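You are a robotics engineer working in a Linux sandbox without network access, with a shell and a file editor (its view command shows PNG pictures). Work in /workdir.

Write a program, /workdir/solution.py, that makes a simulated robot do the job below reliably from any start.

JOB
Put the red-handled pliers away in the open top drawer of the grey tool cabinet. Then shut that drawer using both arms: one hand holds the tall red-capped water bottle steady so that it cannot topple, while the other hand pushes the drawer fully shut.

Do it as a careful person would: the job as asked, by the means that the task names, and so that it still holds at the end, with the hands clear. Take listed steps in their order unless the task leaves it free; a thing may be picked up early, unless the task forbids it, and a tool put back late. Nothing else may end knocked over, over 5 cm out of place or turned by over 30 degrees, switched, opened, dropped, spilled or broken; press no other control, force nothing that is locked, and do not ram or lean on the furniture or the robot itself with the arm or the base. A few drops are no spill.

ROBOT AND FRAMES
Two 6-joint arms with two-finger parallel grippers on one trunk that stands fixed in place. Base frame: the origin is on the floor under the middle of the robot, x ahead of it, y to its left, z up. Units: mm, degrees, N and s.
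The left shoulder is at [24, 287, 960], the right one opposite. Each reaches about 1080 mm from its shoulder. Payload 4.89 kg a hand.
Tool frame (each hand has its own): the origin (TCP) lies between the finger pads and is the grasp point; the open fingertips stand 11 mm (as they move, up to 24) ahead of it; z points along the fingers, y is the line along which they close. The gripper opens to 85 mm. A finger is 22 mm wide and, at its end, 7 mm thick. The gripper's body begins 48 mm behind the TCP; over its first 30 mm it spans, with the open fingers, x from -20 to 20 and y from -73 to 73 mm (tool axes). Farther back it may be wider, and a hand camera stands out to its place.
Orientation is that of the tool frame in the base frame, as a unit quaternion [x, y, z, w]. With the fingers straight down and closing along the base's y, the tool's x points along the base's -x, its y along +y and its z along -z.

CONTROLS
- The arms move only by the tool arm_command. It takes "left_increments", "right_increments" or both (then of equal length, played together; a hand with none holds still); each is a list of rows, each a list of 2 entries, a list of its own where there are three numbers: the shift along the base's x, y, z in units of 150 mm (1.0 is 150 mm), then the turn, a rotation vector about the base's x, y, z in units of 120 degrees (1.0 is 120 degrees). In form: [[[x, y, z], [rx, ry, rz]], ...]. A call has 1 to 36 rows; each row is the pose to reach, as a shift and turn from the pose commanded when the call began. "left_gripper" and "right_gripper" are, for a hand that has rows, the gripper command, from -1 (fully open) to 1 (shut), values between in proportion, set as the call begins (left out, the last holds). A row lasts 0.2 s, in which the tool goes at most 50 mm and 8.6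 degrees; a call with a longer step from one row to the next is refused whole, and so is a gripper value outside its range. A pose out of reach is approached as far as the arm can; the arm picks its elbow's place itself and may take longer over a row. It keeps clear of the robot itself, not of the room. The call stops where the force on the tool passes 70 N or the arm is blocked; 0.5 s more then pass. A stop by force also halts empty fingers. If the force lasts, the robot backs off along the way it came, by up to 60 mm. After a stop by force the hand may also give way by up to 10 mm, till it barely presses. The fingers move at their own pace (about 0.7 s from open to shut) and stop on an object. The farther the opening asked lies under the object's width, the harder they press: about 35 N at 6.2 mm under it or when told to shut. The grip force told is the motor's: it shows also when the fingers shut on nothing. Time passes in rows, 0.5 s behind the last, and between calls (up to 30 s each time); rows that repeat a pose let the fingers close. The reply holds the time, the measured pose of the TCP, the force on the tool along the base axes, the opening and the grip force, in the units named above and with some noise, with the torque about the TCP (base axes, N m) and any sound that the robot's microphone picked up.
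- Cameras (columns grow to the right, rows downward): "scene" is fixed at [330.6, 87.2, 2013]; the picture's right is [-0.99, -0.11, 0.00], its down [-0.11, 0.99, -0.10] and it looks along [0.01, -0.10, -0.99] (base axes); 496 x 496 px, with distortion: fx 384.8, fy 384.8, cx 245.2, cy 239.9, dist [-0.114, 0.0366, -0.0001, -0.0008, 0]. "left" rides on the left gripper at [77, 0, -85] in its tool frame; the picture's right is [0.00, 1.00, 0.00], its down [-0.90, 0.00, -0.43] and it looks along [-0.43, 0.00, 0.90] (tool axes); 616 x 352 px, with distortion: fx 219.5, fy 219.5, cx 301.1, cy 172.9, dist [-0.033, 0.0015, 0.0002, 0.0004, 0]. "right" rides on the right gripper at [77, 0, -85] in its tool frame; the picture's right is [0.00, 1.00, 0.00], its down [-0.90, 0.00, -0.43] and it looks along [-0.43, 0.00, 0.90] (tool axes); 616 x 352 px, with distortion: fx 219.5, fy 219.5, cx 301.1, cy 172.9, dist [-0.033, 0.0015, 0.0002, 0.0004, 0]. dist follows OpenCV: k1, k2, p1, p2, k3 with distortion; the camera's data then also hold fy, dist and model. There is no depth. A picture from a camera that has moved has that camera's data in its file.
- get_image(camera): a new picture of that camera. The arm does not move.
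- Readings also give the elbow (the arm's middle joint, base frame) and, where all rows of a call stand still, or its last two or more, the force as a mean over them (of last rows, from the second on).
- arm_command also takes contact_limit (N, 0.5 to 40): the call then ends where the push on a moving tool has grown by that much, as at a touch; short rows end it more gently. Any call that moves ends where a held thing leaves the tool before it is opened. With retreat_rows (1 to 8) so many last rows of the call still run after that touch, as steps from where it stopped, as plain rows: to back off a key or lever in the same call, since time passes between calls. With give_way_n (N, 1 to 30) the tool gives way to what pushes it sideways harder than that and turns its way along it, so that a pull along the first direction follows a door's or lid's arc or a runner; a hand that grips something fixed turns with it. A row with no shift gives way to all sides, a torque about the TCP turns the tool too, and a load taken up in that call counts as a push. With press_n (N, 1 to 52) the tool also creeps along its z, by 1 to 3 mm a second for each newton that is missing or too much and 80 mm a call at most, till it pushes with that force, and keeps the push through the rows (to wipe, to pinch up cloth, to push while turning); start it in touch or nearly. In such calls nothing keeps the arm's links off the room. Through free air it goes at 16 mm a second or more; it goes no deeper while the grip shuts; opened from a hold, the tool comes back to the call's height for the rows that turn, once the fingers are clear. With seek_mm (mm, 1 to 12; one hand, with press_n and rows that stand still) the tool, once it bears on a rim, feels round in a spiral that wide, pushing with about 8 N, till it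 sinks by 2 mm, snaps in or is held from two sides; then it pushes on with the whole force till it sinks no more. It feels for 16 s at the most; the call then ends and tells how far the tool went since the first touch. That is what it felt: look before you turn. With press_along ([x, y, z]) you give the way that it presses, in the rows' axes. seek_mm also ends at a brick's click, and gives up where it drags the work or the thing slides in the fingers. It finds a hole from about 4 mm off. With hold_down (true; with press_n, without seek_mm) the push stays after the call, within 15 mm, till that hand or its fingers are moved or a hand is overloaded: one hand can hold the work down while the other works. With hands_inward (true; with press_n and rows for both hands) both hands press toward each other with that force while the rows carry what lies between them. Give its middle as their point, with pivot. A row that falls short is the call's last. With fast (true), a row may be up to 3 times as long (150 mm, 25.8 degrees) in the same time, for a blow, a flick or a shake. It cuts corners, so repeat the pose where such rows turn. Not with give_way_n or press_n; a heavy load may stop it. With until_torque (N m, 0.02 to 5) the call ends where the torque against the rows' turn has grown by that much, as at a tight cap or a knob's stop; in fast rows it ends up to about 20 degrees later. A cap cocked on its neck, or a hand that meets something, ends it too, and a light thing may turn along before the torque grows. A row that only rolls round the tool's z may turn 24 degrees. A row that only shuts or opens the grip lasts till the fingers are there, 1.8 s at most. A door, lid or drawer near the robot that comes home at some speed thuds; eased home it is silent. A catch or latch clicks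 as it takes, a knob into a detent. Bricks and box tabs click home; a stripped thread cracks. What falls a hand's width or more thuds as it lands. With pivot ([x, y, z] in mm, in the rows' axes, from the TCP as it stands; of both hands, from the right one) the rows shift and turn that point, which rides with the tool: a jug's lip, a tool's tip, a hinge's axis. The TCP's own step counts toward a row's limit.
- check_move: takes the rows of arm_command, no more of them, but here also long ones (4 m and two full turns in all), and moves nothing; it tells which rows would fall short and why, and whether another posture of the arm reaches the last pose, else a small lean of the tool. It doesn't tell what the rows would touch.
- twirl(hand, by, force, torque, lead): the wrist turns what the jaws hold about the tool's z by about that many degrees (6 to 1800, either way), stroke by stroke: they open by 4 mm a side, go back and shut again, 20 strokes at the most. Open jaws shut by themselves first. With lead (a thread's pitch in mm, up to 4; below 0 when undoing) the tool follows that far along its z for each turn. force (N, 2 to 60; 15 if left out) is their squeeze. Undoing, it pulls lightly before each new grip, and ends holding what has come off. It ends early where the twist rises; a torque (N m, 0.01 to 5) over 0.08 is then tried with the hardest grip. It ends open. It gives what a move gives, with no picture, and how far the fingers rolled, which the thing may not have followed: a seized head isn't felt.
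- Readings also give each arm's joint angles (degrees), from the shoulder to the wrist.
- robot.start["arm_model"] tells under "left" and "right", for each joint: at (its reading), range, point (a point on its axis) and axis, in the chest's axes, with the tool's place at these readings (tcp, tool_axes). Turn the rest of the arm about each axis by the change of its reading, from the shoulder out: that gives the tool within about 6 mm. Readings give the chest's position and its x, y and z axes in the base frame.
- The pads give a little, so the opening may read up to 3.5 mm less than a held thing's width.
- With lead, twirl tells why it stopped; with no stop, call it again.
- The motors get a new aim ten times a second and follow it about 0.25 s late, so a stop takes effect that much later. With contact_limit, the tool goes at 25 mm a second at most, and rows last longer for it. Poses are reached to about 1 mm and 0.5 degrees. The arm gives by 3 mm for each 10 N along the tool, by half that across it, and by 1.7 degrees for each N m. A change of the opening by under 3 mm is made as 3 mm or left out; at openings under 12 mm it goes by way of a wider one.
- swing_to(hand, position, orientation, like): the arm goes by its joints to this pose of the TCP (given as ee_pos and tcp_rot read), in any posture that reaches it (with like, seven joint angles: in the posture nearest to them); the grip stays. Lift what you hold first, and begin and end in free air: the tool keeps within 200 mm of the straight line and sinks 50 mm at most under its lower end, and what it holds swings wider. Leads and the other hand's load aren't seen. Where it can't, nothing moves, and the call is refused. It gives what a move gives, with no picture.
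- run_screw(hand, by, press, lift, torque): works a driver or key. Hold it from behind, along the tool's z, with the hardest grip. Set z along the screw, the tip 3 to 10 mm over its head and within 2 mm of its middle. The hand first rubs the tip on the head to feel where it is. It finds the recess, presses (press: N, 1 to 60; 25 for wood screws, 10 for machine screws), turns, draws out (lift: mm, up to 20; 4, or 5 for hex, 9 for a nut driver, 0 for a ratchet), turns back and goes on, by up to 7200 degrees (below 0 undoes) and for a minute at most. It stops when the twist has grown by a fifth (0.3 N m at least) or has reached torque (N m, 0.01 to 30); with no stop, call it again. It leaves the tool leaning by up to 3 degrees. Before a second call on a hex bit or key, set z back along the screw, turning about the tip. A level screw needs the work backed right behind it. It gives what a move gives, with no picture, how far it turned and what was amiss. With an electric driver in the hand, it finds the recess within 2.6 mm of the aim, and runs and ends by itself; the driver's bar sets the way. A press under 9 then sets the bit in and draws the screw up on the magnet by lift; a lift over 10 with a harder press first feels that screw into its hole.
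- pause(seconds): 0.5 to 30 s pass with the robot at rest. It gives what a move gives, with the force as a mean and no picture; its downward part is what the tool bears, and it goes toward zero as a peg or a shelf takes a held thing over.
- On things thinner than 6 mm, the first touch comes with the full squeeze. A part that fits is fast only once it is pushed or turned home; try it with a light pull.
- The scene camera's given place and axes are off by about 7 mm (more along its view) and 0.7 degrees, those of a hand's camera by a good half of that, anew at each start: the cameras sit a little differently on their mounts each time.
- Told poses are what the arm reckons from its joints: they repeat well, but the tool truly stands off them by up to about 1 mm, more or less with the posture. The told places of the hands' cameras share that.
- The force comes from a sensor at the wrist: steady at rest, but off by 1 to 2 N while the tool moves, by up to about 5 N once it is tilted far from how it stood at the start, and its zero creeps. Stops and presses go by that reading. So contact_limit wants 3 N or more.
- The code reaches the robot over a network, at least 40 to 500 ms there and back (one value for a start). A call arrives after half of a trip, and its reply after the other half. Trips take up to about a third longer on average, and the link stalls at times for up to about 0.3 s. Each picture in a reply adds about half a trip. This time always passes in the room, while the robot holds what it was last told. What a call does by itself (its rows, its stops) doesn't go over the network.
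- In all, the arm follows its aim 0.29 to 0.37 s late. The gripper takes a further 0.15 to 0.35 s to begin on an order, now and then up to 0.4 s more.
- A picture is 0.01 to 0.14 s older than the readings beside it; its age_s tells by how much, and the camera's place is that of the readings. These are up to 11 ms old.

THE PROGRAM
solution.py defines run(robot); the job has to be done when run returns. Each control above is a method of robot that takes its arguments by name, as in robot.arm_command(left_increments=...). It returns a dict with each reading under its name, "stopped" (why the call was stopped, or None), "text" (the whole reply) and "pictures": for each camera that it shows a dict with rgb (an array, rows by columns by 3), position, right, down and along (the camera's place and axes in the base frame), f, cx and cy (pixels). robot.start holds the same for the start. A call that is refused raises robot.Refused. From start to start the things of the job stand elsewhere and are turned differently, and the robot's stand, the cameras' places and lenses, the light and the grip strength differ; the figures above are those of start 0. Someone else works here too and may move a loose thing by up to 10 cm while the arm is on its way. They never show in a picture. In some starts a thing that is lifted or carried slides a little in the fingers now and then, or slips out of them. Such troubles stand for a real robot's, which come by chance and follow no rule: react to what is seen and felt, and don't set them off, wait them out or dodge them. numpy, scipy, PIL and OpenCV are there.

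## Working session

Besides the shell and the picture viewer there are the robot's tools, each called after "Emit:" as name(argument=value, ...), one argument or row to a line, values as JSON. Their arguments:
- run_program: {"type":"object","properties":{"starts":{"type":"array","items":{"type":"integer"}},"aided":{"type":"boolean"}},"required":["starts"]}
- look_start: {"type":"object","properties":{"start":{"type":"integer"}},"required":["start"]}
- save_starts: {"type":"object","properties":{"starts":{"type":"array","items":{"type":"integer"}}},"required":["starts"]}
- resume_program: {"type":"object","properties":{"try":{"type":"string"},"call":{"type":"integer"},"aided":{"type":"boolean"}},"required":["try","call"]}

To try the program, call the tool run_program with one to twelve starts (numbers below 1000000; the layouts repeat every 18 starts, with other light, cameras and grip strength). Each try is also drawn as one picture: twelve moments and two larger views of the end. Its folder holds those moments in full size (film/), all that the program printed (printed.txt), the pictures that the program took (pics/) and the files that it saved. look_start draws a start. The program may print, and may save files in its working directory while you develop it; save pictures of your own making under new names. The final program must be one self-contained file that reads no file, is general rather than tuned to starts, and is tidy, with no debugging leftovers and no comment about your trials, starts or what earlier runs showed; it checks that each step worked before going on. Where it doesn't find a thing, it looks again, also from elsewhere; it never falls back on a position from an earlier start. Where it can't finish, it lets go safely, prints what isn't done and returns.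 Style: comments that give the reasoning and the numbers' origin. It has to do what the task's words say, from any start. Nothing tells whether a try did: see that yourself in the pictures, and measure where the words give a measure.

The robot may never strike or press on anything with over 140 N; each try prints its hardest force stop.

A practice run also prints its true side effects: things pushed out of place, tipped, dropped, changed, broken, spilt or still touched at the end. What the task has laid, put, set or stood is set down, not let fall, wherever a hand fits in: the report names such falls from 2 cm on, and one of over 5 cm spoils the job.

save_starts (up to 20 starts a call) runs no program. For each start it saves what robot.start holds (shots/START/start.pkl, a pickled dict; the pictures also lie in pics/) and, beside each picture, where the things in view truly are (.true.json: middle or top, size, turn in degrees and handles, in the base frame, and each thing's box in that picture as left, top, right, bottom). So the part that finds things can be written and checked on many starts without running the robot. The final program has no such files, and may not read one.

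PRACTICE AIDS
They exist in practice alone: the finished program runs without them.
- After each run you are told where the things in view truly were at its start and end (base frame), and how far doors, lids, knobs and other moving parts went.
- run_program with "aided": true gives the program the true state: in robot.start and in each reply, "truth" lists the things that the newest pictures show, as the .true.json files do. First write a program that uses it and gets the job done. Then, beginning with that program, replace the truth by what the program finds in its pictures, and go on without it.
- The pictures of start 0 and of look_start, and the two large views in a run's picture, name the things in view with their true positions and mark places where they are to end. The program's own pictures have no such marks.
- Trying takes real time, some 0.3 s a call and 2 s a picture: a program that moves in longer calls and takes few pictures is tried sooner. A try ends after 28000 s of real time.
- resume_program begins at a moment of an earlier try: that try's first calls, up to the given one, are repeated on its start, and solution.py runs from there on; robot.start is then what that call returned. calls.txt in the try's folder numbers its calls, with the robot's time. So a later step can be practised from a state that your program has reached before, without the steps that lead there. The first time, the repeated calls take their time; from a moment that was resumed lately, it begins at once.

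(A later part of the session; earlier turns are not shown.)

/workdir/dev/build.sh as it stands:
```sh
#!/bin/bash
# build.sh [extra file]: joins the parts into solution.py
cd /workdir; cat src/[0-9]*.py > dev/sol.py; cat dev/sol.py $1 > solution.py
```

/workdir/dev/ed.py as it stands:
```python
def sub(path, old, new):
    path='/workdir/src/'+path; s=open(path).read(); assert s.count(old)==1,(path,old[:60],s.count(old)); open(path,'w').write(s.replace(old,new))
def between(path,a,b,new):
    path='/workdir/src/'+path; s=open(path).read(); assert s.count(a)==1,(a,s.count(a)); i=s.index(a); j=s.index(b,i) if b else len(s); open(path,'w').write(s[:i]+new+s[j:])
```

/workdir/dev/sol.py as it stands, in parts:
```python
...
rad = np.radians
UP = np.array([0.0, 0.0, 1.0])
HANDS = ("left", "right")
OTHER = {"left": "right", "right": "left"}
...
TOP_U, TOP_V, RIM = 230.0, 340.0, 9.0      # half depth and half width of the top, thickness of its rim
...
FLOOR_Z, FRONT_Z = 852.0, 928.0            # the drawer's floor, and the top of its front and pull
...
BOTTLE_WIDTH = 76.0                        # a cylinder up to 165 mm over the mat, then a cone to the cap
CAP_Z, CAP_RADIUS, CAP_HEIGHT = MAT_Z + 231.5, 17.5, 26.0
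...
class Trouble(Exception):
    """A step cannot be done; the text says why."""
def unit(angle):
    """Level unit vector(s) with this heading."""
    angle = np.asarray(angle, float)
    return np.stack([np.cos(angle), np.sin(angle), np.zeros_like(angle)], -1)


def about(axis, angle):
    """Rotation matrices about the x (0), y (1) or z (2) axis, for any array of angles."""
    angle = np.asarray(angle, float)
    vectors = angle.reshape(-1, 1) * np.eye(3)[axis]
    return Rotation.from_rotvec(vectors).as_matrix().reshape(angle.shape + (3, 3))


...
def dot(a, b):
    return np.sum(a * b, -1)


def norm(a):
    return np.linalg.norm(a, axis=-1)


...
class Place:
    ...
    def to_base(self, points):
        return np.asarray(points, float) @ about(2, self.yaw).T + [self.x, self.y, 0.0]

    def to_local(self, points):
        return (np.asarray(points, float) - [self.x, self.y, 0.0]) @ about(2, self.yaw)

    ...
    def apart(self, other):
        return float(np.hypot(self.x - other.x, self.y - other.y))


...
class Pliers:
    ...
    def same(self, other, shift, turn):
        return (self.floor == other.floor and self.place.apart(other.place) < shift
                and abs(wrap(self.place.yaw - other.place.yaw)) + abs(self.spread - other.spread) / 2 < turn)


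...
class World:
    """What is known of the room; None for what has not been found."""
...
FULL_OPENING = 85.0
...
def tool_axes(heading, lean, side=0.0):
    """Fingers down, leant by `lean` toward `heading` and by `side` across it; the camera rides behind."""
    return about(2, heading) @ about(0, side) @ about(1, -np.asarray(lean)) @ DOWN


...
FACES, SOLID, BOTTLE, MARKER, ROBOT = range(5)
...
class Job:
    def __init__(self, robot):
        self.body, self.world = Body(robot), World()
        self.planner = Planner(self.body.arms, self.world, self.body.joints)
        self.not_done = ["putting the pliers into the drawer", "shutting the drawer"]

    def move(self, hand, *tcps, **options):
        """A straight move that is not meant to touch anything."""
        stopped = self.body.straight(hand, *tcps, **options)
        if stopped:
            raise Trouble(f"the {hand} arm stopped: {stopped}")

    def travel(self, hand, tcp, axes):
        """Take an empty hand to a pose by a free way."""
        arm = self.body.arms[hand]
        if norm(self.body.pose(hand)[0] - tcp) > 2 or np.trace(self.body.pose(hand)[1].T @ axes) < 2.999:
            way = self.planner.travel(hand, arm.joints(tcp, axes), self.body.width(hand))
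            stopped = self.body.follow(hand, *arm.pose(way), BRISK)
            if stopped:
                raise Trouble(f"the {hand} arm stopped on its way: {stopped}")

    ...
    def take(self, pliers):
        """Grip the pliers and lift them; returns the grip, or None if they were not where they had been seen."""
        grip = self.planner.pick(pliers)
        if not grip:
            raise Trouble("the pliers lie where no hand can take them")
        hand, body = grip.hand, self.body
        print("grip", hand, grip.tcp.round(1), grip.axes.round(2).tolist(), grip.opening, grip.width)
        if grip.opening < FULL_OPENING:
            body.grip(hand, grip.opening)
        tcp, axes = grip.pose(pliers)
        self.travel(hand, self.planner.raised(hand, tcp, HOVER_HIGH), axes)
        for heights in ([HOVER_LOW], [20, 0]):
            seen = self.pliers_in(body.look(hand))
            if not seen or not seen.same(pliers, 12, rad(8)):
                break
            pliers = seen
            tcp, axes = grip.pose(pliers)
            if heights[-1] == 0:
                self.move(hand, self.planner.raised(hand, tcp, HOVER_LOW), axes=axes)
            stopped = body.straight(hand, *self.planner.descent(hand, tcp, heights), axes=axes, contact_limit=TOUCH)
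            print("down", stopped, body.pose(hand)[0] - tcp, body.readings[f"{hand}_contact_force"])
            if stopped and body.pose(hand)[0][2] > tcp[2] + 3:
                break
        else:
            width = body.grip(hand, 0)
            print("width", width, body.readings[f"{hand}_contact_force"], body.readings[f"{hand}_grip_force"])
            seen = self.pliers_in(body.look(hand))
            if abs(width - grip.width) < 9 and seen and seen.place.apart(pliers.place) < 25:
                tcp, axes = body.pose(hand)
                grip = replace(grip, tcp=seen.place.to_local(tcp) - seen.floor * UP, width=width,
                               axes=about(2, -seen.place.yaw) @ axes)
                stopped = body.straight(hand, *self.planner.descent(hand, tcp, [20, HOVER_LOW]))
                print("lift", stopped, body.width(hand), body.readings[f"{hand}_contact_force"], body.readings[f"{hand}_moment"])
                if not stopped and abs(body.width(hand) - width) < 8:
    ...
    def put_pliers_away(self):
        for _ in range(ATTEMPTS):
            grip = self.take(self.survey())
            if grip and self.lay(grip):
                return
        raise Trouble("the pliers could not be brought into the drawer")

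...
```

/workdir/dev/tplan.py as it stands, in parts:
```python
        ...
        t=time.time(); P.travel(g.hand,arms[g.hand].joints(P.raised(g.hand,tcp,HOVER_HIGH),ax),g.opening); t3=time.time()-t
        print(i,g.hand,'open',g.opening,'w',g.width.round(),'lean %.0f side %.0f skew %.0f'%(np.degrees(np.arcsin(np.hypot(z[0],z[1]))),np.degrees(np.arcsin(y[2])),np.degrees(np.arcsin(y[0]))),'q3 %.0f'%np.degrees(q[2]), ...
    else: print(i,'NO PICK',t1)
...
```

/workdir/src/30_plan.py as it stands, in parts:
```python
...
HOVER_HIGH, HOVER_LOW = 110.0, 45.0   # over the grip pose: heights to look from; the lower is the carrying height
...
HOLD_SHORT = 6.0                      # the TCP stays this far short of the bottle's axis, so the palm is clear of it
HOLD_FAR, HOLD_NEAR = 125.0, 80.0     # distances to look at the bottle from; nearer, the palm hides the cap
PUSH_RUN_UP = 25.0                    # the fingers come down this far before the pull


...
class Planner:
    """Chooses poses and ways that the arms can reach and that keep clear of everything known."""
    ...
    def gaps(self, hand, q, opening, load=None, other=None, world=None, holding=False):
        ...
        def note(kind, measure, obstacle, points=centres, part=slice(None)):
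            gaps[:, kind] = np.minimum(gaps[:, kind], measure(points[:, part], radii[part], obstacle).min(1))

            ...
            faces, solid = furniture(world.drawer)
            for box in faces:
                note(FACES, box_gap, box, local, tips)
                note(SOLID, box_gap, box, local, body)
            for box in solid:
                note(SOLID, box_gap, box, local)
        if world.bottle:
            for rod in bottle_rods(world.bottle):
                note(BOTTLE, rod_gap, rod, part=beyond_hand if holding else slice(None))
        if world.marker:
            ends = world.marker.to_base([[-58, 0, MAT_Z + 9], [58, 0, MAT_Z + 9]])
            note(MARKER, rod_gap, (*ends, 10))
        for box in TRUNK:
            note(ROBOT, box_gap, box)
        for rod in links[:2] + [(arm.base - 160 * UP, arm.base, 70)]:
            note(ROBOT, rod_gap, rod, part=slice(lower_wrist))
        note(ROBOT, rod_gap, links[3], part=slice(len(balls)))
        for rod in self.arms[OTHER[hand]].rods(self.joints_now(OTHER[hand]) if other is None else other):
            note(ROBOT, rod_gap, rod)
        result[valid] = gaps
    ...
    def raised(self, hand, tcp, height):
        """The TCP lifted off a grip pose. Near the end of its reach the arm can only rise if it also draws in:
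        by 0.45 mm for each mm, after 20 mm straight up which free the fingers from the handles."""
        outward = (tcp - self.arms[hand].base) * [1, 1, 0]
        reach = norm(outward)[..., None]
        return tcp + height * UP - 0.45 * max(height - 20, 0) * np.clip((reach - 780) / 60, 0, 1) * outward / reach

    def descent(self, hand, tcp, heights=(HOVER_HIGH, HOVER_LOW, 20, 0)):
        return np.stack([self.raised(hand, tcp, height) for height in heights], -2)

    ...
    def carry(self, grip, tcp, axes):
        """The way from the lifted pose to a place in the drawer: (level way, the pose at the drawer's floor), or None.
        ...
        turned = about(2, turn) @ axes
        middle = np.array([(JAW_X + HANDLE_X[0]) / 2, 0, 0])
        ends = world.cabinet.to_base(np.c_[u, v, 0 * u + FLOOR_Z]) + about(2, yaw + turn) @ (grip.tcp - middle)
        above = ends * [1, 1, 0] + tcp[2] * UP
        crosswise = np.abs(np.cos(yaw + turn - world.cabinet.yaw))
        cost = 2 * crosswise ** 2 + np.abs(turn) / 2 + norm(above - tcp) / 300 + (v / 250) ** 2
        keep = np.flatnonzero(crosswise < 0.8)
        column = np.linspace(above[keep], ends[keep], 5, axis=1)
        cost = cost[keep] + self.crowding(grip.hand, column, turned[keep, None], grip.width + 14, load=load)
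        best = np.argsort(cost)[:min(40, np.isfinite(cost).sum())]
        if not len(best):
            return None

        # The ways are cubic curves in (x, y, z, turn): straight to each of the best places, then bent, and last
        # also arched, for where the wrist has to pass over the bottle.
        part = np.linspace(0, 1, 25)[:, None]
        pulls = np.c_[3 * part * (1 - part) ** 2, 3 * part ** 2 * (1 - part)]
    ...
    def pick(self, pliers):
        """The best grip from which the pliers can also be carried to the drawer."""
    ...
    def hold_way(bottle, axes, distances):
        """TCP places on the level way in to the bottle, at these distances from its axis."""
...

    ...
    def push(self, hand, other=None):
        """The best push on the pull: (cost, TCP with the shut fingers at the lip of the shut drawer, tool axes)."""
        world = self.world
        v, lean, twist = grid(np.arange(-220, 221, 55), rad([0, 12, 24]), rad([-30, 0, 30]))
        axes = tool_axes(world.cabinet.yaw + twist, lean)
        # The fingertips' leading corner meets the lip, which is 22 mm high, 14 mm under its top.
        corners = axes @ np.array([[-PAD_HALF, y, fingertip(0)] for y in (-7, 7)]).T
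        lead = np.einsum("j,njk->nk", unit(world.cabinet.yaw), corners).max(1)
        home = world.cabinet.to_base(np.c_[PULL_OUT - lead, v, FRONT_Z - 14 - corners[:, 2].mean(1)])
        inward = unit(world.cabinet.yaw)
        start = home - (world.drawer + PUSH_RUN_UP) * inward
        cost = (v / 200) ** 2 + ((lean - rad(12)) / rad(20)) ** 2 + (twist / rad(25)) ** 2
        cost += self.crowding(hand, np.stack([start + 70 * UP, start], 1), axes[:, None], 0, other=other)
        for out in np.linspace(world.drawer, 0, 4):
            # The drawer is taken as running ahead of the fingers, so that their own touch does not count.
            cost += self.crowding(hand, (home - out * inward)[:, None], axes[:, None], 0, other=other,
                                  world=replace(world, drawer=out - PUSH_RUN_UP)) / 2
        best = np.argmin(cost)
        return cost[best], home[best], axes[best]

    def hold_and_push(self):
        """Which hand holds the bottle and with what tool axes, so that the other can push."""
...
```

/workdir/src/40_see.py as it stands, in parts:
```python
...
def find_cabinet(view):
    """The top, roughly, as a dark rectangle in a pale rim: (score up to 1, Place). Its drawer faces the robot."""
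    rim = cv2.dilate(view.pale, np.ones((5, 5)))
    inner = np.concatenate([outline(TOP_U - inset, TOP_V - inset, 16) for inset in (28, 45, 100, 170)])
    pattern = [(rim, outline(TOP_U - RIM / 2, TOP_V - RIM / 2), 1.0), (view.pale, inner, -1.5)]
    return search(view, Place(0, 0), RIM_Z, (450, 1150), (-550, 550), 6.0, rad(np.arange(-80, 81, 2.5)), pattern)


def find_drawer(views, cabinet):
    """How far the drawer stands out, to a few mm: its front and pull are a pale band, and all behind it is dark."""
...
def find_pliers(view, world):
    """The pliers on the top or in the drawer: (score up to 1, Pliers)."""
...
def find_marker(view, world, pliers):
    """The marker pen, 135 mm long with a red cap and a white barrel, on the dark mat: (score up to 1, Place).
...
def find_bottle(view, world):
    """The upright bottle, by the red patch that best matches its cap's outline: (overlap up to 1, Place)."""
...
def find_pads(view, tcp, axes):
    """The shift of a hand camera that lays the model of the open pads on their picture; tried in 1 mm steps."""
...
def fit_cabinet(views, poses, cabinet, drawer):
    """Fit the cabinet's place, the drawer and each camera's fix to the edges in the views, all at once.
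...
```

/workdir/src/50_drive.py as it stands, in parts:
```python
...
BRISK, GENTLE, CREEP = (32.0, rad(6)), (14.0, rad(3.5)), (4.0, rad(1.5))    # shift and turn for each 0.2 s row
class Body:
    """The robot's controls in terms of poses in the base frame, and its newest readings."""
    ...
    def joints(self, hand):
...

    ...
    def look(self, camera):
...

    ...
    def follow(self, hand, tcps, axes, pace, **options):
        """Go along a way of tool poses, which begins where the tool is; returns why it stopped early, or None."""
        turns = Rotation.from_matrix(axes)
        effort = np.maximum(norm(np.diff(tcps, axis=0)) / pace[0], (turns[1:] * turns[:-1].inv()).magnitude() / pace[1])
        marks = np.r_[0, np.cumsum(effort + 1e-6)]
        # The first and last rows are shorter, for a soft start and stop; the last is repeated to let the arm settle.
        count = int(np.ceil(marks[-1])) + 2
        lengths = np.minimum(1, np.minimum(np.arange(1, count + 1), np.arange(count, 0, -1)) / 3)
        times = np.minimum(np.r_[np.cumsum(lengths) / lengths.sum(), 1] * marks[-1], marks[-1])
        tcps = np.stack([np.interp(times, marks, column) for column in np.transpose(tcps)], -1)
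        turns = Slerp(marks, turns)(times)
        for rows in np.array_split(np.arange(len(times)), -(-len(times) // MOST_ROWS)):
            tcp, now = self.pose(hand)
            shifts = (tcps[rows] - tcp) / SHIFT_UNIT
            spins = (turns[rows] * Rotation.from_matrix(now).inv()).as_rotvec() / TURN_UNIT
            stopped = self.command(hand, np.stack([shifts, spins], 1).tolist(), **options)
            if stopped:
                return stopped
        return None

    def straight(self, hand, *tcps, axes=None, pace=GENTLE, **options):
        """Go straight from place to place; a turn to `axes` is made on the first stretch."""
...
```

```bash
cd /workdir/dev; python - <<'E'
from ed import *
P='30_plan.py'
sub(P,"""                note(BOTTLE, rod_gap, rod, part=beyond_hand if holding else slice(None))
""","""                note(BOTTLE, rod_gap, rod, part=beyond_hand if holding else slice(None))
        else:                                                 # till the bottle is found, it may stand anywhere ahead
            note(BOTTLE, box_gap, ((200, -3000, 0), (3000, 3000, CAP_Z + CAP_HEIGHT / 2)), part=slice(lower_wrist))
""")
D='50_drive.py'
sub(D,"""            if stopped:
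                return stopped
        return None
""","""            if stopped:
                return stopped
        # Pressing on something leaves the tool up to 10 mm short; more means that the pose was not reached.
        return "it fell short" if norm(self.pose(hand)[0] - tcps[-1]) > 12 else None
""")
E
cat > ../src/60_job.py <<'E'


# ---------------------------------------------------------------------------------------------------------------
# The job
# ---------------------------------------------------------------------------------------------------------------

# Where the hands wait while the cabinet is measured (x, distance from the middle, z, inward turn and lean in
# degrees): higher than the bottle and out of the scene camera's way. The later ones serve if the first does not.
STANCES = ((340, 240, 1290, 15, 25), (260, 400, 1340, 25, 30), (420, 420, 1380, 30, 15))
# Least scores that count as found. Other things reach about 0.4 as pliers, 0.7 as marker and 0.65 as cap.
PLIERS_SCORE, MARKER_SCORE, CAP_OVERLAP, RIM_SHARE = 0.47, 0.8, 0.68, 0.45
TOUCH = 5.0            # N: clear of the force sensor's 2 N of error
PRESS_DOWN = 9.0       # N: enough to level pliers that have tipped in the fingers
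PUSH_LIMITS = (14.0, 30.0)    # N: the drawer runs at 4 N; the second limit is for a stiff spot
OVERRUN = 8.0          # how far to aim past a surface, to be sure to meet it although the arm gives


class Job:
    def __init__(self, robot):
        self.body, self.world = Body(robot), World()
        self.planner = Planner(self.body.arms, self.world, self.body.joints)

    # Free moves

    def move(self, hand, *tcps, **options):
        """A straight move that is not meant to touch anything."""
        stopped = self.body.straight(hand, *tcps, **options)
        if stopped:
            raise Trouble(f"the {hand} arm stopped: {stopped}")

    def travel(self, hand, tcp, axes):
        """Take an empty hand to a pose by a free way."""
        arm = self.body.arms[hand]
        goal = arm.joints(tcp, axes)
        if not np.allclose(goal, self.body.joints(hand), atol=rad(0.5)):
            stopped = self.body.follow(hand, *arm.pose(self.planner.travel(hand, goal, self.body.width(hand))), BRISK)
            if stopped:
                raise Trouble(f"the {hand} arm stopped on its way: {stopped}")

    def park(self, hand, stance=STANCES[0]):
        x, y, z, turn, lean = stance
        side = self.body.arms[hand].side
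        self.travel(hand, np.array([x, -side * y, z], float), tool_axes(side * rad(turn), rad(lean)))
        if self.body.width(hand) < FULL_OPENING - 1:
            self.body.grip(hand, FULL_OPENING)

    def raise_hands(self):
        """Straight up over the bottle's height: the one move that is safe before anything has been seen."""
        for hand in HANDS:
            self.move(hand, np.r_[self.body.pose(hand)[0][:2], STANCES[0][2]])

    # Looking

    def measure_cabinet(self):
        """Park both hands and fit the cabinet, its drawer and the cameras; returns the scene camera's view."""
        for stance in STANCES:
            for hand in HANDS:
                self.park(hand, stance)
            views = [self.body.look(camera) for camera in ("scene",) + HANDS]
            poses = [None] + [self.body.pose(hand) for hand in HANDS]
            cabinet = self.world.cabinet
            if not cabinet:
                views[0].fix[:] = 0
                for view, pose in zip(views[1:], poses[1:]):
                    view.fix[:] = np.r_[find_pads(view, *pose), 0, 0, 0]
                cabinet = find_cabinet(views[0])
            cabinet, drawer, shares = fit_cabinet(views, poses, cabinet, find_drawer(views, cabinet))
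            print("#cab", np.round(shares, 2), round(drawer, 1))
            if shares[0] > RIM_SHARE and max(shares[1:]) > RIM_SHARE:
                self.world.cabinet, self.world.drawer = cabinet, max(drawer, 0.0)
                return views[0]
        raise Trouble("the cabinet was not found")

    def views(self):
        """Views for as long as more are asked for: the scene camera's, then closer ones from a hand held over
        each half of the drawer and of the top."""
        yield self.measure_cabinet()
        for u, v in product((-TOP_U - 110, -40), (150, -150)):
            spot = self.world.cabinet.to_base([u, v, 0])
            hand = min(HANDS, key=lambda name: norm(spot - self.body.arms[name].base))
            base = self.body.arms[hand].base
            heading = np.arctan2(spot[1] - base[1], spot[0] - base[0])
            # The camera looks ahead of the fingers; over the bottle's height the arm reaches out 640 mm with ease.
            tcp = np.r_[base[:2], 1270] + np.clip(norm((spot - base)[:2]) - 80, 380, 640) * unit(heading)
            self.park(OTHER[hand])
            try:
                self.travel(hand, tcp, tool_axes(heading, rad(10)))
            except Trouble:
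                continue
            yield self.body.look(hand)

    def pliers_in(self, view):
        score, pliers = find_pliers(view, self.world)
        print("#pl", view.camera, "%.2f %.0f %.0f %.0f %.0f %.0f" % (score, pliers.place.x, pliers.place.y, np.degrees(pliers.place.yaw), pliers.floor, np.degrees(pliers.spread)))
        return pliers if score > PLIERS_SCORE else None

    def bottle_in(self, view):
        overlap, bottle = find_bottle(view, self.world)
        if bottle and view.camera != "scene": print("#bo %.2f %.1f %.1f" % (overlap, bottle.x, bottle.y))
        return bottle if overlap > CAP_OVERLAP else None

    def bottle_moved(self):
        """Whether the scene camera shows the bottle in a new place; an arm may well hide it."""
        bottle = self.bottle_in(self.body.look("scene"))
        moved = bool(bottle) and bottle.apart(self.world.bottle) > 15
        if moved:
            self.world.bottle = bottle
        return moved

    def survey(self, with_pliers):
        """Find the bottle afresh and, if asked, the pliers and the marker beside them; returns the pliers."""
        bottle = pliers = None
        for view in self.views():
            bottle = bottle or self.bottle_in(view)
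            self.world.bottle = bottle or self.world.bottle
            if with_pliers and not pliers:
                pliers = self.pliers_in(view)
                score, marker = find_marker(view, self.world, pliers) if pliers else (0, None)
                self.world.marker = marker if score > MARKER_SCORE else self.world.marker
            if bottle and (pliers or not with_pliers):
                if view.camera != "scene":
                    self.park(view.camera)
                return pliers
        raise Trouble("the pliers were not found" if bottle else "the bottle was not found standing")

    # The pliers

    def reach(self, grip, pliers):
        """Bring the open fingers down round the handles, steered by the hand's camera.

        Returns the pliers as last seen, or None if something has moved or is in the way; the hand is then back up.
        """
        hand, body, planner = grip.hand, self.body, self.planner
        if grip.opening < FULL_OPENING:
            body.grip(hand, grip.opening)
        tcp, axes = grip.pose(pliers)
        self.travel(hand, planner.raised(hand, tcp, HOVER_HIGH), axes)
        for heights in ([HOVER_LOW], [HOVER_LOW, 20, 0]):
            seen = None if self.bottle_moved() else self.pliers_in(body.look(hand))
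            # Within these bounds the planned gaps still hold; beyond them the grip has to be planned anew.
            if not seen or not seen.same(pliers, 12, rad(7)):
                break
            pliers = seen
            tcp, axes = grip.pose(pliers)
            way = planner.descent(hand, tcp, heights)
            body.straight(hand, *way, axes=axes, contact_limit=TOUCH)
            if norm(body.pose(hand)[0] - way[-1]) > 4:
                print("#blocked", body.readings["stopped"], body.pose(hand)[0] - way[-1])
                break
        else:
            return pliers
        self.rise(hand, tcp)
        return None

    def rise(self, hand, tcp):
        """Back up the way that leads down to the grip pose `tcp`."""
        now = self.body.pose(hand)[0][2] - tcp[2]
        heights = [height for height in (20, HOVER_LOW, HOVER_HIGH) if height > now + 2]
        if heights:
            self.move(hand, *self.planner.descent(hand, tcp, heights))

    def holding(self, grip):
        """Only both handles together keep the fingers this far apart."""
        return abs(self.body.width(grip.hand) - grip.width) < 10

    def take(self, grip, pliers):
        """Shut the fingers and lift. Returns the grip as it came out, or None with the empty hand back up."""
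        hand, body = grip.hand, self.body
        width = body.grip(hand, 0)
        tcp, axes = body.pose(hand)
        # The pliers shift and turn a little as the fingers take them, and the carry has to know by how much.
        seen = self.pliers_in(body.look(hand)) or pliers
        print("#width", width, round(grip.width))
        if self.holding(grip) and seen.place.apart(pliers.place) < 25:
            grip = replace(grip, tcp=seen.place.to_local(tcp) - seen.floor * UP, width=width,
                           axes=about(2, -seen.place.yaw) @ axes)
            stopped = body.straight(hand, *self.planner.descent(hand, tcp, [20, HOVER_LOW]))
            if stopped: print("#lift", stopped[:70], body.pose(hand)[0][2] - tcp[2], body.width(hand))
            if self.holding(grip):
                return grip
        body.grip(hand, grip.opening)
        self.rise(hand, tcp)
        return None

    def lay(self, grip):
        """Carry the pliers into the drawer and set them down. If the way is cut short, they are set down where they
        are. Returns whether they were set down, not lost."""
        hand, body = grip.hand, self.body
        height = body.pose(hand)[0][2]
        plan = self.planner.carry(grip, *body.pose(hand))
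        if plan:
            way, axes, end = plan
            stopped = body.follow(hand, way, axes, GENTLE) or body.straight(hand, end + 25 * UP)
            if stopped: print("#carry", stopped[:70], self.world.cabinet.to_local(body.pose(hand)[0]).round(), body.width(hand))
        if self.holding(grip):
            stopped = body.straight(hand, np.r_[body.pose(hand)[0][:2], FLOOR_Z + grip.tcp[2] - OVERRUN], pace=CREEP,
                          contact_limit=PRESS_DOWN)
            print("#set", (stopped or "")[30:60], round(body.pose(hand)[0][2] - FLOOR_Z - grip.tcp[2], 1), body.width(hand))
        held = self.holding(grip)
        body.grip(hand, grip.width + RELEASE)
        tcp = body.pose(hand)[0]
        if tcp[2] < height - 2:
            self.move(hand, np.r_[tcp[:2], height])
        return held

    def put_pliers_away(self):
        set_down = False
        for _ in range(8):
            pliers = self.survey(with_pliers=True)
            grip = None if set_down and pliers.floor == FLOOR_Z else self.planner.pick(pliers)
            if not grip and pliers.floor == FLOOR_Z:
                return
            if not grip:
                raise Trouble("the pliers lie where no hand can take them")
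            print("#grip", grip.hand, grip.tcp.round(), "lean %.0f" % np.degrees(np.arccos(-grip.axes[2, 2])), grip.opening)
            pliers = self.reach(grip, pliers)
            grip = pliers and self.take(grip, pliers)
            set_down = bool(grip) and self.lay(grip)
            if set_down:
                pliers = self.pliers_in(self.body.look(grip.hand))
                if pliers and pliers.floor == FLOOR_Z:
                    return
        raise Trouble("the pliers could not be brought into the drawer")

    # The bottle and the drawer

    def hold(self, hand, axes):
        """Take the bottle by its body, steered by the hand's camera; returns whether it is held."""
        body, world = self.body, self.world

        def at(distance):
            return self.planner.hold_way(world.bottle, axes, [distance])[0]
        self.travel(hand, at(HOLD_FAR), axes)
        # The open fingers pass the bottle with 4.5 mm to spare, so the aim is corrected twice on the way in.
        for distance in (HOLD_NEAR, HOLD_TIPS):
            seen = self.bottle_in(body.look(hand))
            if not seen or seen.apart(world.bottle) > 15:
                return False
            world.bottle = seen
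            self.move(hand, at(distance), axes=axes)
        if self.bottle_moved():
            return False
        stopped = body.straight(hand, at(HOLD_SHORT), contact_limit=3.5)
        if stopped: print("#in", stopped[:70], body.pose(hand)[0] - at(HOLD_SHORT))
        if norm(body.pose(hand)[0] - at(HOLD_SHORT)) > 5:
            return False
        body.grip(hand, BOTTLE_WIDTH - 10)
        print("#hold", hand, body.width(hand), body.readings[f"{hand}_grip_force"])
        return self.holding_bottle(hand)

    def holding_bottle(self, hand):
        """The pads give by up to 3.5 mm; on nothing, the fingers would close 10 mm under the bottle's width."""
        return abs(self.body.width(hand) - (BOTTLE_WIDTH - 1.5)) < 4.5

    def release(self, hand):
        """Open the hand at the bottle and back it out the way it came."""
        if self.body.width(hand) < FULL_OPENING - 1:
            self.body.grip(hand, FULL_OPENING)
        tcp, axes = self.body.pose(hand)
        forward = unit(np.arctan2(axes[1, 2], axes[0, 2]))
        self.move(hand, tcp - np.clip(HOLD_FAR - dot(self.world.bottle.at(tcp[2]) - tcp, forward), 0, HOLD_FAR) * forward)

    def push(self, hand, holder):
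        """Ease the drawer home with the shut fingers; returns whether it was felt to stop at its shut place."""
        body, inward = self.body, unit(self.world.cabinet.yaw)
        cost, home, axes = self.planner.push(hand)
        if not np.isfinite(cost):
            raise Trouble(f"the {hand} hand cannot reach the drawer's pull")
        start = home - (self.world.drawer + PUSH_RUN_UP) * inward
        body.grip(hand, 0)
        self.travel(hand, start + PUSH_DROP * UP, axes)
        shut = False
        if not body.straight(hand, start, contact_limit=TOUCH) and self.holding_bottle(holder):
            for limit in PUSH_LIMITS:
                # The last 15 mm are taken slowly, so that the force stays small when the drawer meets its stop.
                if dot(home - body.pose(hand)[0], inward) > 20:
                    body.straight(hand, home - 15 * inward, contact_limit=limit)
                stopped = body.straight(hand, home + 1.25 * OVERRUN * inward, pace=(2.0, CREEP[1]), contact_limit=limit)
                short = dot(home - body.pose(hand)[0], inward)
                print("#push", bool(stopped), round(short, 1), body.readings[f"{hand}_contact_force"], body.width(holder))
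                # The cabinet's place is known to 2 mm and the fingers' lead to another 2.
                shut = abs(short) < 5
                if shut or short < 0:
                    break
            self.move(hand, body.pose(hand)[0] - PUSH_RUN_UP * inward)
        self.move(hand, np.r_[body.pose(hand)[0][:2], start[2] + PUSH_DROP])
        if shut:
            self.world.drawer = 0.0
        return shut

    def shut_drawer(self):
        felt_shut = False
        for _ in range(5):
            self.survey(with_pliers=False)
            # Under 18 mm the top hides the drawer's inside, so the last millimetres are judged by touch.
            if felt_shut and self.world.drawer < 20:
                return
            holder, axes = self.planner.hold_and_push()
            try:
                felt_shut = self.hold(holder, axes) and self.push(OTHER[holder], holder)
            finally:
                self.release(holder)
        raise Trouble("the drawer did not go fully shut")


def run(robot):
    job = Job(robot)
    steps = [("putting the pliers into the drawer", job.put_pliers_away), ("shutting the drawer", job.shut_drawer)]
    try:
        job.raise_hands()
        while steps:
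            steps[0][1]()
            steps.pop(0)
        print("Done: the pliers are in the drawer, and it was shut while the bottle was held.")
    except Trouble as trouble:
        print(f"Not done: {' and '.join(name for name, _ in steps)}, because {trouble}.")
E
python - <<'E'
from ed import *
P='30_plan.py'
sub(P,"PUSH_RUN_UP = 25.0                    # the fingers come down this far before the pull\n","""HOLD_TIPS = 58.0                      # here the open fingertips are still 9 mm short of the bottle
PUSH_RUN_UP, PUSH_DROP = 25.0, 70.0   # the fingers come down this far before the pull, and from this height
RELEASE = 14.0                        # the fingers open by this much to let the pliers go
""")
sub(P,"grip.width + 14","grip.width + RELEASE")
sub(P,"start + 70 * UP","start + PUSH_DROP * UP")
S='40_see.py'
sub(S,'''"""The top, roughly, as a dark rectangle in a pale rim: (score up to 1, Place). Its drawer faces the robot."""''','''"""The top's place, roughly, as a dark rectangle in a pale rim. Its drawer faces the robot."""''')
sub(S,"rad(np.arange(-80, 81, 2.5)), pattern)","rad(np.arange(-80, 81, 2.5)), pattern)[1]")
E
./build.sh; python -c "import sol"
```

```text
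(no output)
```

Emit:
run_program(
  starts=[1,3,4,5,6,7],
)

```text
start 1: the program ran to its end; ended at 277 s after 134 calls; force stops 0; side effects: none; picture: runs/006_start1/film.png
truly, at the start (base frame, mm): pliers middle [612.0, 295.0, 968.0], turned -29.0 degrees; top tool cabinet drawer inside top [476.0, 50.0, 852.0], turned -90.0 degrees; deionized water bottle middle [645.0, -245.0, 1081.0], turned 170.0 degrees; top tool cabinet drawer middle [386.0, 50.0, 872.0], slid to 250.0 (shut 0.0, open 375.0); lid middle [645.0, -245.0, 1195.0], turned 170.0 degrees; marker pen middle [832.0, 220.0, 969.0], turned 90.0 degrees
truly, at the end (base frame, mm): deionized water bottle middle [645.0, -245.0, 1081.0], turned 169.0 degrees; top tool cabinet drawer middle [636.0, 50.0, 872.0], slid to -0.0 (shut 0.0, open 375.0); lid middle [645.0, -245.0, 1195.0], turned 169.0 degrees
truly, parts that move: top tool cabinet drawer slides from 0 (shut) to 375 (open) mm: 250 at the start, -0 to 250 on the way, -0 at the end; second tool cabinet drawer slides from 0 (shut) to 375 (open) mm: 0 at the start, 0 to 0 on the way, 0 at the end; third tool cabinet drawer slides from 0 (shut) to 375 (open) mm: 0 at the start, 0 to 0 on the way, 0 at the end; fourth tool cabinet drawer slides from 0 (shut) to 375 (open) mm: 0 at the start, 0 to 0 on the way, 0 at the end
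#cab [0.96 0.81 0.7 ] 249.8
#pl scene 0.57 658 279 334 960 1
#grip left [-48.  -0.  22.] lean 0 85.0
#pl left 0.99 662 278 333 960 0
#pl left 1.00 662 277 332 960 0
#pl left 0.98 662 273 329 960 1
#width 49.2 52
#carry stopped in row 10 (left hand): the held thing left the tool; the comma [-325.   83.  914.] 13.1
#cab [0.96 0.82 0.67] 249.7
#pl scene 0.71 424 97 283 852 1
#grip left [-49.  -0.  23.] lean 8 85.0
#pl left 0.88 425 93 286 852 0
#pl left 0.85 426 91 286 852 0
#pl left 0.82 426 90 285 852 0
#width 49.2 52
#lift stopped in row 6 (left hand): the held thing left the tool; the comman 43.200000000000045 21.2
#cab [0.96 0.8  0.69] 249.3
#pl scene 0.71 425 97 284 852 1
#grip left [-49.  -0.  23.] lean 8 85.0
#pl left 0.88 425 92 285 852 0
#pl left 0.85 426 89 285 852 0
#pl left 0.81 427 89 285 852 0
#width 49.2 52
#lift stopped in row 6 (left hand): the held thing left the tool; the comman 43.69999999999993 1.2
#cab [0.96 0.8  0.7 ] 249.4
#pl scene 0.69 428 95 284 852 0
#grip left [-49.  -0.  23.] lean 8 85.0
#pl left 0.89 429 88 286 852 0
#pl left 0.83 428 87 285 852 0
#pl left 0.83 429 86 285 852 0
#width 49.2 52
#lift stopped in row 7 (left hand): the held thing left the tool; the comman 44.39999999999998 38.0
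#cab [0.96 0.81 0.69] 249.6
#pl scene 0.70 427 97 285 852 0
#grip left [-49.   0.  23.] lean 8 85.0
#pl left 0.78 426 92 285 852 1
#pl left 0.77 426 92 285 852 1
#pl left 0.78 425 93 285 852 2
#width 49.7 52
#set  the force on the tool changed -0.1 49.7
#pl left 0.76 424 84 285 852 1
#cab [0.96 0.82 0.7 ] 249.2
#bo 0.81 645.6 -245.5
#bo 0.79 646.1 -245.3
#hold right 75.2 17.9
#push True 2.4 [-1.8, -0.3, 0.6] 75.2
#cab [0.81 0.89 0.71] -22.8
Done: the pliers are in the drawer, and it was shut while the bottle was held.

start 3: the program ran to its end; ended at 173 s after 69 calls; force stops 0; side effects: none; picture: runs/006_start3/film.png
truly, at the start (base frame, mm): pliers middle [796.0, -234.0, 968.0], turned 61.0 degrees; top tool cabinet drawer inside top [619.0, 17.0, 852.0], turned -135.0 degrees; deionized water bottle middle [696.0, -351.0, 1081.0], turned 160.0 degrees; top tool cabinet drawer middle [556.0, 80.0, 872.0], slid to 250.0 (shut 0.0, open 375.0); lid middle [696.0, -351.0, 1195.0], turned 160.0 degrees
truly, at the end (base frame, mm): deionized water bottle middle [696.0, -351.0, 1081.0], turned 161.0 degrees; top tool cabinet drawer middle [733.0, -96.0, 872.0], slid to -0.0 (shut 0.0, open 375.0); lid middle [696.0, -351.0, 1195.0], turned 161.0 degrees
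truly, parts that move: top tool cabinet drawer slides from 0 (shut) to 375 (open) mm: 250 at the start, -0 to 250 on the way, -0 at the end; second tool cabinet drawer slides from 0 (shut) to 375 (open) mm: 0 at the start, 0 to 0 on the way, 0 at the end; third tool cabinet drawer slides from 0 (shut) to 375 (open) mm: 0 at the start, 0 to 0 on the way, 0 at the end
#cab [0.85 0.92 0.91] 250.6
#pl scene 0.86 810 -190 61 960 0
#grip right [-44.   2.  26.] lean 32 85.0
#pl right 0.93 811 -188 61 960 1
#pl right 0.84 781 -132 87 960 1
#cab [0.85 0.92 0.89] 250.6
#pl scene 0.86 781 -134 88 960 0
#grip right [-35.  -0.  25.] lean 24 85.0
#pl right 0.91 781 -131 87 960 1
#pl right 0.90 781 -135 87 960 0
#pl right 0.81 782 -137 86 960 0
#width 48.0 49
#set : the force on the tool change 0.9 48.0
#pl right 0.95 598 110 57 852 1
#cab [0.85 0.92 0.87] 250.6
#bo 0.75 696.9 -350.6
#bo 0.74 695.8 -350.1
#hold right 75.2 26.8
#push True 0.1 [-0.6, 0.4, 0.0] 75.2
#cab [0.86 0.78 0.77] 16.6
Done: the pliers are in the drawer, and it was shut while the bottle was held.

start 4: the program ran to its end; ended at 137 s after 58 calls; force stops 0; side effects: none; picture: runs/006_start4/film.png
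truly, at the start (base frame, mm): pliers middle [858.0, 7.0, 968.0], turned -132.0 degrees; top tool cabinet drawer inside top [619.0, -54.0, 852.0], turned -135.0 degrees; deionized water bottle middle [809.0, -207.0, 1081.0], turned -59.0 degrees; top tool cabinet drawer middle [556.0, 10.0, 872.0], slid to 250.0 (shut 0.0, open 375.0); lid middle [809.0, -207.0, 1195.0], turned -59.0 degrees
truly, at the end (base frame, mm): deionized water bottle middle [809.0, -207.0, 1081.0], turned -59.0 degrees; top tool cabinet drawer middle [733.0, -167.0, 872.0], slid to -0.0 (shut 0.0, open 375.0)
truly, parts that move: top tool cabinet drawer slides from 0 (shut) to 375 (open) mm: 250 at the start, -0 to 250 on the way, -0 at the end; second tool cabinet drawer slides from 0 (shut) to 375 (open) mm: 0 at the start, 0 to 0 on the way, 0 at the end; third tool cabinet drawer slides from 0 (shut) to 375 (open) mm: 0 at the start, 0 to 0 on the way, 0 at the end; fourth tool cabinet drawer slides from 0 (shut) to 375 (open) mm: 0 at the start, 0 to 0 on the way, 0 at the end
#cab [0.99 0.94 0.87] 250.4
#pl scene 0.73 835 -36 229 960 0
#grip left [-45.  -1.  26.] lean 24 85.0
#pl left 0.95 829 -36 227 960 0
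#pl left 0.92 830 -34 227 960 1
#pl left 0.83 829 -37 227 960 1
#width 48.7 52
#set  the force on the tool changed 0.1 48.7
#pl left 0.94 599 16 228 852 0
#cab [0.99 0.94 0.89] 250.4
#bo 0.77 808.6 -207.5
#bo 0.83 809.5 -207.3
#hold right 73.3 21.5
#push True 2.5 [-0.2, 1.0, 0.0] 73.3
#cab [0.99 0.79 0.81] -3.5
Done: the pliers are in the drawer, and it was shut while the bottle was held.

start 5: the program ran to its end; ended at 127 s after 58 calls; force stops 0; side effects: none; picture: runs/006_start5/film.png
truly, at the start (base frame, mm): pliers middle [931.0, -102.0, 968.0], turned -72.0 degrees; top tool cabinet drawer inside top [690.0, -54.0, 852.0], turned -135.0 degrees; deionized water bottle middle [716.0, -221.0, 1081.0], turned 16.0 degrees; top tool cabinet drawer middle [627.0, 10.0, 872.0], slid to 250.0 (shut 0.0, open 375.0); lid middle [716.0, -221.0, 1195.0], turned 16.0 degrees
truly, at the end (base frame, mm): deionized water bottle middle [717.0, -222.0, 1081.0], turned 16.0 degrees; top tool cabinet drawer middle [803.0, -167.0, 872.0], slid to -0.0 (shut 0.0, open 375.0); lid middle [717.0, -222.0, 1195.0], turned 16.0 degrees
truly, parts that move: top tool cabinet drawer slides from 0 (shut) to 375 (open) mm: 250 at the start, -0 to 250 on the way, -0 at the end; second tool cabinet drawer slides from 0 (shut) to 375 (open) mm: 0 at the start, 0 to 0 on the way, 0 at the end; third tool cabinet drawer slides from 0 (shut) to 375 (open) mm: 0 at the start, 0 to 0 on the way, 0 at the end; fourth tool cabinet drawer slides from 0 (shut) to 375 (open) mm: 0 at the start, 0 to 0 on the way, 0 at the end
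#cab [0.96 0.92 0.84] 249.3
#pl scene 0.82 955 -146 289 960 0
#grip left [-55.   0.  23.] lean 48 85.0
#pl left 1.00 957 -147 290 960 0
#pl left 1.00 957 -146 290 960 0
#pl left 1.00 960 -145 290 960 0
#width 49.3 53
#set  the force on the tool changed 0.0 49.3
#pl left 0.98 641 -13 229 852 1
#cab [0.96 0.93 0.87] 249.2
#bo 0.82 719.0 -220.9
#bo 0.81 719.8 -221.1
#hold right 75.2 34.1
#push True 1.3 [-1.2, 0.4, -0.8] 75.2
#cab [0.96 0.79 0.72] 3.4
Done: the pliers are in the drawer, and it was shut while the bottle was held.

start 6: the program ran to its end; ended at 130 s after 58 calls; force stops 0; side effects: none; picture: runs/006_start6/film.png
truly, at the start (base frame, mm): pliers middle [792.0, -103.0, 968.0], turned -96.0 degrees; top tool cabinet drawer inside top [690.0, -54.0, 852.0], turned -135.0 degrees; deionized water bottle middle [681.0, -404.0, 1081.0], turned 103.0 degrees; top tool cabinet drawer middle [627.0, 10.0, 872.0], slid to 250.0 (shut 0.0, open 375.0); lid middle [681.0, -404.0, 1195.0], turned 103.0 degrees
truly, at the end (base frame, mm): deionized water bottle middle [681.0, -404.0, 1081.0], turned 103.0 degrees; top tool cabinet drawer middle [803.0, -167.0, 872.0], slid to -0.0 (shut 0.0, open 375.0); lid middle [681.0, -404.0, 1195.0], turned 103.0 degrees
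truly, parts that move: top tool cabinet drawer slides from 0 (shut) to 375 (open) mm: 250 at the start, -0 to 250 on the way, -0 at the end; second tool cabinet drawer slides from 0 (shut) to 375 (open) mm: 0 at the start, 0 to 0 on the way, 0 at the end; third tool cabinet drawer slides from 0 (shut) to 375 (open) mm: 0 at the start, 0 to 0 on the way, 0 at the end
#cab [0.95 0.84 0.89] 250.7
#pl scene 0.70 794 -151 264 960 0
#grip right [-48.  -0.  22.] lean 0 85.0
#pl right 0.99 794 -154 264 960 0
#pl right 1.00 793 -155 264 960 0
#pl right 1.00 791 -155 263 960 0
#width 49.2 52
#set : the force on the tool change -0.1 49.2
#pl right 0.98 615 -42 235 852 0
#cab [0.96 0.85 0.87] 250.8
#bo 0.83 680.4 -404.8
#bo 0.83 681.5 -404.8
#hold right 73.5 33.8
#push True 0.7 [-1.1, 0.9, 0.3] 73.5
#cab [0.96 0.71 0.79] 10.4
Done: the pliers are in the drawer, and it was shut while the bottle was held.

start 7: the program ran to its end; ended at 135 s after 58 calls; force stops 0; side effects: none; picture: runs/006_start7/film.png
truly, at the start (base frame, mm): pliers middle [920.0, -39.0, 968.0], turned -158.0 degrees; top tool cabinet drawer inside top [690.0, -54.0, 852.0], turned -135.0 degrees; deionized water bottle middle [658.0, -277.0, 1081.0], turned -25.0 degrees; top tool cabinet drawer middle [627.0, 10.0, 872.0], slid to 250.0 (shut 0.0, open 375.0); lid middle [658.0, -277.0, 1195.0], turned -25.0 degrees
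truly, at the end (base frame, mm): deionized water bottle middle [658.0, -277.0, 1081.0], turned -25.0 degrees; top tool cabinet drawer middle [803.0, -167.0, 872.0], slid to -0.0 (shut 0.0, open 375.0); lid middle [658.0, -277.0, 1195.0], turned -25.0 degrees
truly, parts that move: top tool cabinet drawer slides from 0 (shut) to 375 (open) mm: 250 at the start, -0 to 250 on the way, -0 at the end; second tool cabinet drawer slides from 0 (shut) to 375 (open) mm: 0 at the start, 0 to 0 on the way, 0 at the end; third tool cabinet drawer slides from 0 (shut) to 375 (open) mm: 0 at the start, 0 to 0 on the way, 0 at the end; fourth tool cabinet drawer slides from 0 (shut) to 375 (open) mm: 0 at the start, 0 to 0 on the way, 0 at the end
#cab [0.96 0.91 0.92] 249.3
#pl scene 0.81 878 -65 203 960 0
#grip left [-32.  -0.  25.] lean 40 85.0
#pl left 0.89 883 -63 201 960 0
#pl left 0.91 888 -64 203 960 1
#pl left 0.74 900 -62 204 960 3
#width 48.8 50
#set  the force on the tool changed 0.1 48.8
#pl left 0.68 616 -14 212 852 0
#cab [0.96 0.89 0.93] 249.6
#bo 0.82 660.4 -276.4
#bo 0.81 660.8 -276.2
#hold right 74.8 25.7
#push True -0.3 [-0.6, 1.7, 0.4] 74.8
#cab [0.96 0.76 0.79] 5.7
Done: the pliers are in the drawer, and it was shut while the bottle was held.
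```

```bash
cd /workdir/runs/006_start1; sed -n 15,48p calls.txt | tr '\n' ';'; ls pics | grep png | tr '\n' ' '; python - <<'E'
import cv2,glob,numpy as np
f=sorted(glob.glob('pics/*_left.png'))
ims=[cv2.imread(x) for x in f]
sel=[4,5,7,8,12,16]
for i in sel: cv2.putText(ims[i],f[i],(5,20),0,.6,(0,255,255))
cv2.imwrite('/tmp/a.png',np.vstack([np.hstack([ims[sel[i]],ims[sel[i+1]]]) for i in (0,2,4)]))
E
```

```text
15 31.8 s arm_command;16 32.9 s arm_command;17 33.1 s get_image;18 36.6 s arm_command;19 42.8 s arm_command;20 45.4 s arm_command;21 47.2 s arm_command;22 48.2 s arm_command;23 51.5 s arm_command;24 55.8 s arm_command;25 57.2 s arm_command;26 58.3 s arm_command;27 58.5 s get_image;28 58.8 s get_image;29 59.1 s get_image;30 66.6 s arm_command;31 66.8 s get_image;32 67.0 s get_image;33 72.0 s arm_command;34 72.2 s get_image;35 72.5 s get_image;36 76.8 s arm_command;37 79.2 s arm_command;38 80.3 s arm_command;39 80.5 s get_image;40 83.5 s arm_command;41 85.5 s arm_command;42 86.5 s arm_command;43 89.0 s arm_command;44 93.1 s arm_command;45 93.3 s get_image;46 93.6 s get_image;47 93.9 s get_image;48 101.1 s arm_command;000_left.png 000_right.png 000_scene.png 006_scene.png 007_left.png 008_right.png 011_scene.png 012_left.png 015_scene.png 016_left.png 021_left.png 034_scene.png 035_left.png 036_right.png 039_scene.png 040_left.png 043_scene.png 044_left.png 049_left.png 057_scene.png 058_left.png 059_right.png 062_scene.png 063_left.png 065_scene.png 066_left.png 071_left.png 079_scene.png 080_left.png 081_right.png 084_scene.png 085_left.png 087_scene.png 088_left.png 093_left.png 100_scene.png 101_left.png 102_right.png 105_scene.png 106_left.png 108_scene.png 109_left.png 113_left.png 123_left.png 127_scene.png 128_left.png 129_right.png 131_right.png 133_right.png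 135_scene.png 157_scene.png 158_left.png 159_right.png 
```

View /tmp/a.png

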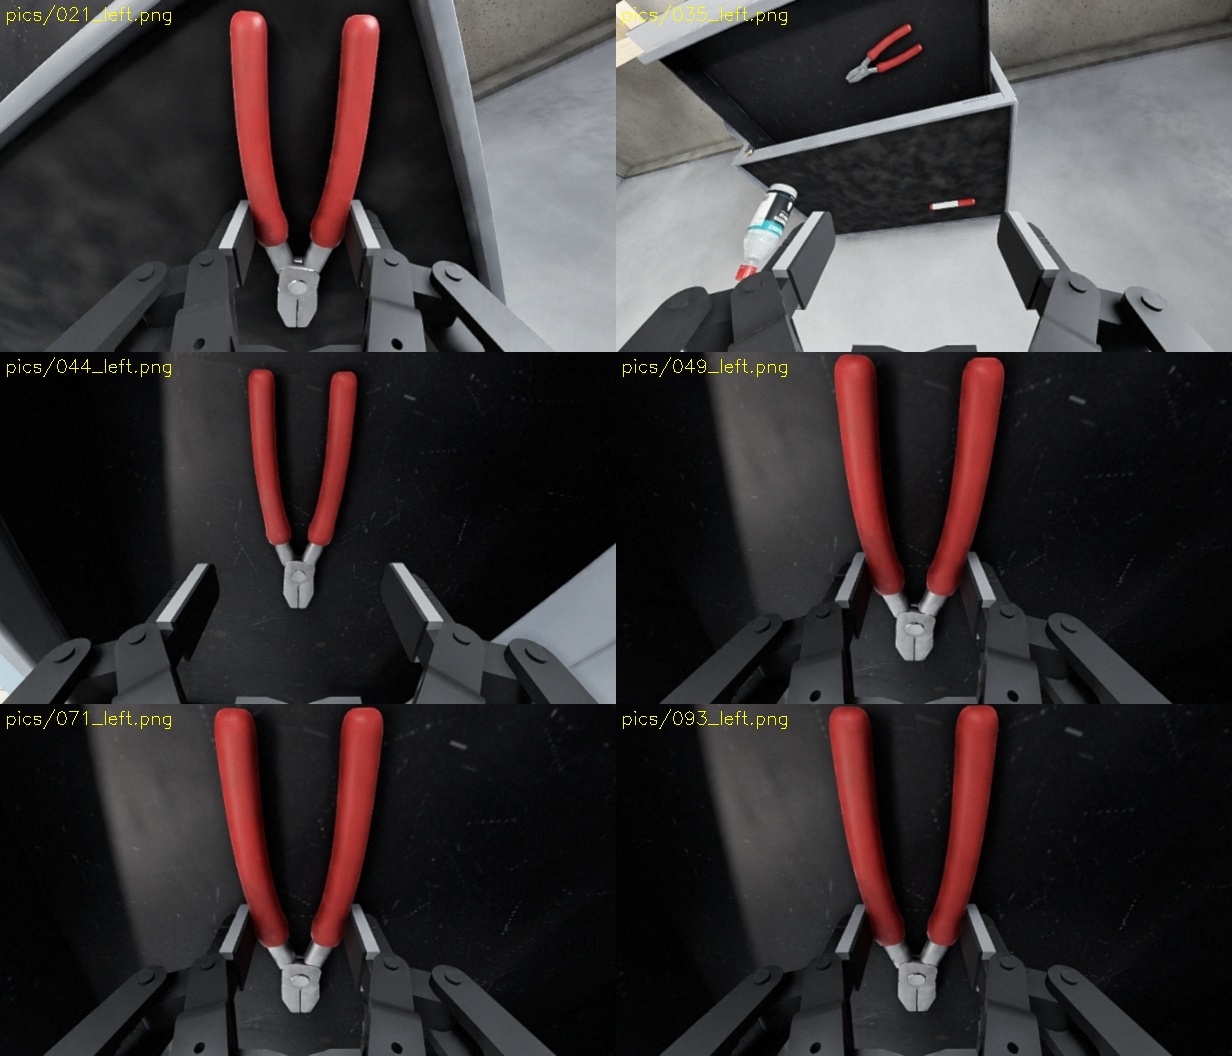

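```bash
cd /workdir; cp solution.py dev/v1.py; cat > dev/exp.py <<'E'


def run(robot):
    print(list(robot.start.keys())[:8])
    def rows(dz,n): return [[[0,0,dz*(i+1)/n/150],[0,0,0]] for i in range(n)]
    def show(r): print(r['t'],r['left_ee_pos'][2],r['left_width'],r['left_grip_force'],r['left_contact_force'],r['left_moment'],(r['stopped'] or '')[:60],[l for l in r['text'].split('\n') if 'sound' in l or 'hear' in l])
    show(robot.pause(seconds=0.5))
    for dz in (6,6,6,6,6,6,6,6):
        r=robot.arm_command(left_increments=rows(dz,3)); show(r); robot.get_image(camera='left')
        if r['left_width']<30: break
    else:
        for i in range(3): show(robot.pause(seconds=3))
        robot.get_image(camera='left')
E
dev/build.sh dev/exp.py
```

```text
(no output)
```

Emit:
resume_program(
  try="runs/006_start1",
  call=38,
)

```text
start 1: the program ran to its end; ended at 86 s after 5 calls; force stops 0; side effects: pliers is still touched; picture: runs/007_start1/film.png
truly, at the start (base frame, mm): pliers middle [612.0, 295.0, 968.0], turned -29.0 degrees; top tool cabinet drawer inside top [476.0, 50.0, 852.0], turned -90.0 degrees; deionized water bottle middle [645.0, -245.0, 1081.0], turned 170.0 degrees; top tool cabinet drawer middle [386.0, 50.0, 872.0], slid to 250.0 (shut 0.0, open 375.0); lid middle [645.0, -245.0, 1195.0], turned 170.0 degrees; marker pen middle [832.0, 220.0, 969.0], turned 90.0 degrees
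truly, at the end (base frame, mm): pliers middle [418.0, 139.0, 860.0], turned -75.0 degrees; top tool cabinet drawer inside top [488.0, 50.0, 852.0], turned -90.0 degrees; deionized water bottle middle [645.0, -245.0, 1081.0], turned 170.0 degrees; top tool cabinet drawer middle [399.0, 50.0, 872.0], slid to 237.6 (shut 0.0, open 375.0); second tool cabinet drawer middle [636.0, 50.0, 779.0], slid to 0.0 (shut 0.0, open 375.0); third tool cabinet drawer middle [636.0, 50.0, 685.0], slid to 0.0 (shut 0.0, open 375.0); lid middle [645.0, -245.0, 1195.0], turned 170.0 degrees; fourth tool cabinet drawer middle [636.0, 50.0, 592.0], slid to 0.0 (shut 0.0, open 375.0); marker pen middle [832.0, 220.0, 969.0], turned 90.0 degrees
truly, parts that move: top tool cabinet drawer slides from 0 (shut) to 375 (open) mm: 250 at the start, 237.6 to 250 on the way, 237.6 at the end; second tool cabinet drawer slides from 0 (shut) to 375 (open) mm: 0 at the start, 0 to 0 on the way, 0 at the end; third tool cabinet drawer slides from 0 (shut) to 375 (open) mm: 0 at the start, 0 to 0 on the way, 0 at the end; fourth tool cabinet drawer slides from 0 (shut) to 375 (open) mm: 0 at the start, 0 to 0 on the way, 0 at the end
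['stopped', 'text', 't', 'left_ee_pos', 'left_tcp_rot', 'left_contact_force', 'left_mean force', 'left_moment']
81.5 875.4 49.2 19.7 [0.6, -0.3, 1.2] [0.04, 0.0, 0.0]  []
82.9 880.7 49.2 19.6 [0.2, 0.0, -1.7] [-0.05, 0.03, -0.02]  []
86.0 892.4 0.0 16.0 [0.1, 0.2, 1.1] [0.03, -0.03, 0.0] stopped in row 3 (left hand): the held thing left the tool;  []
```

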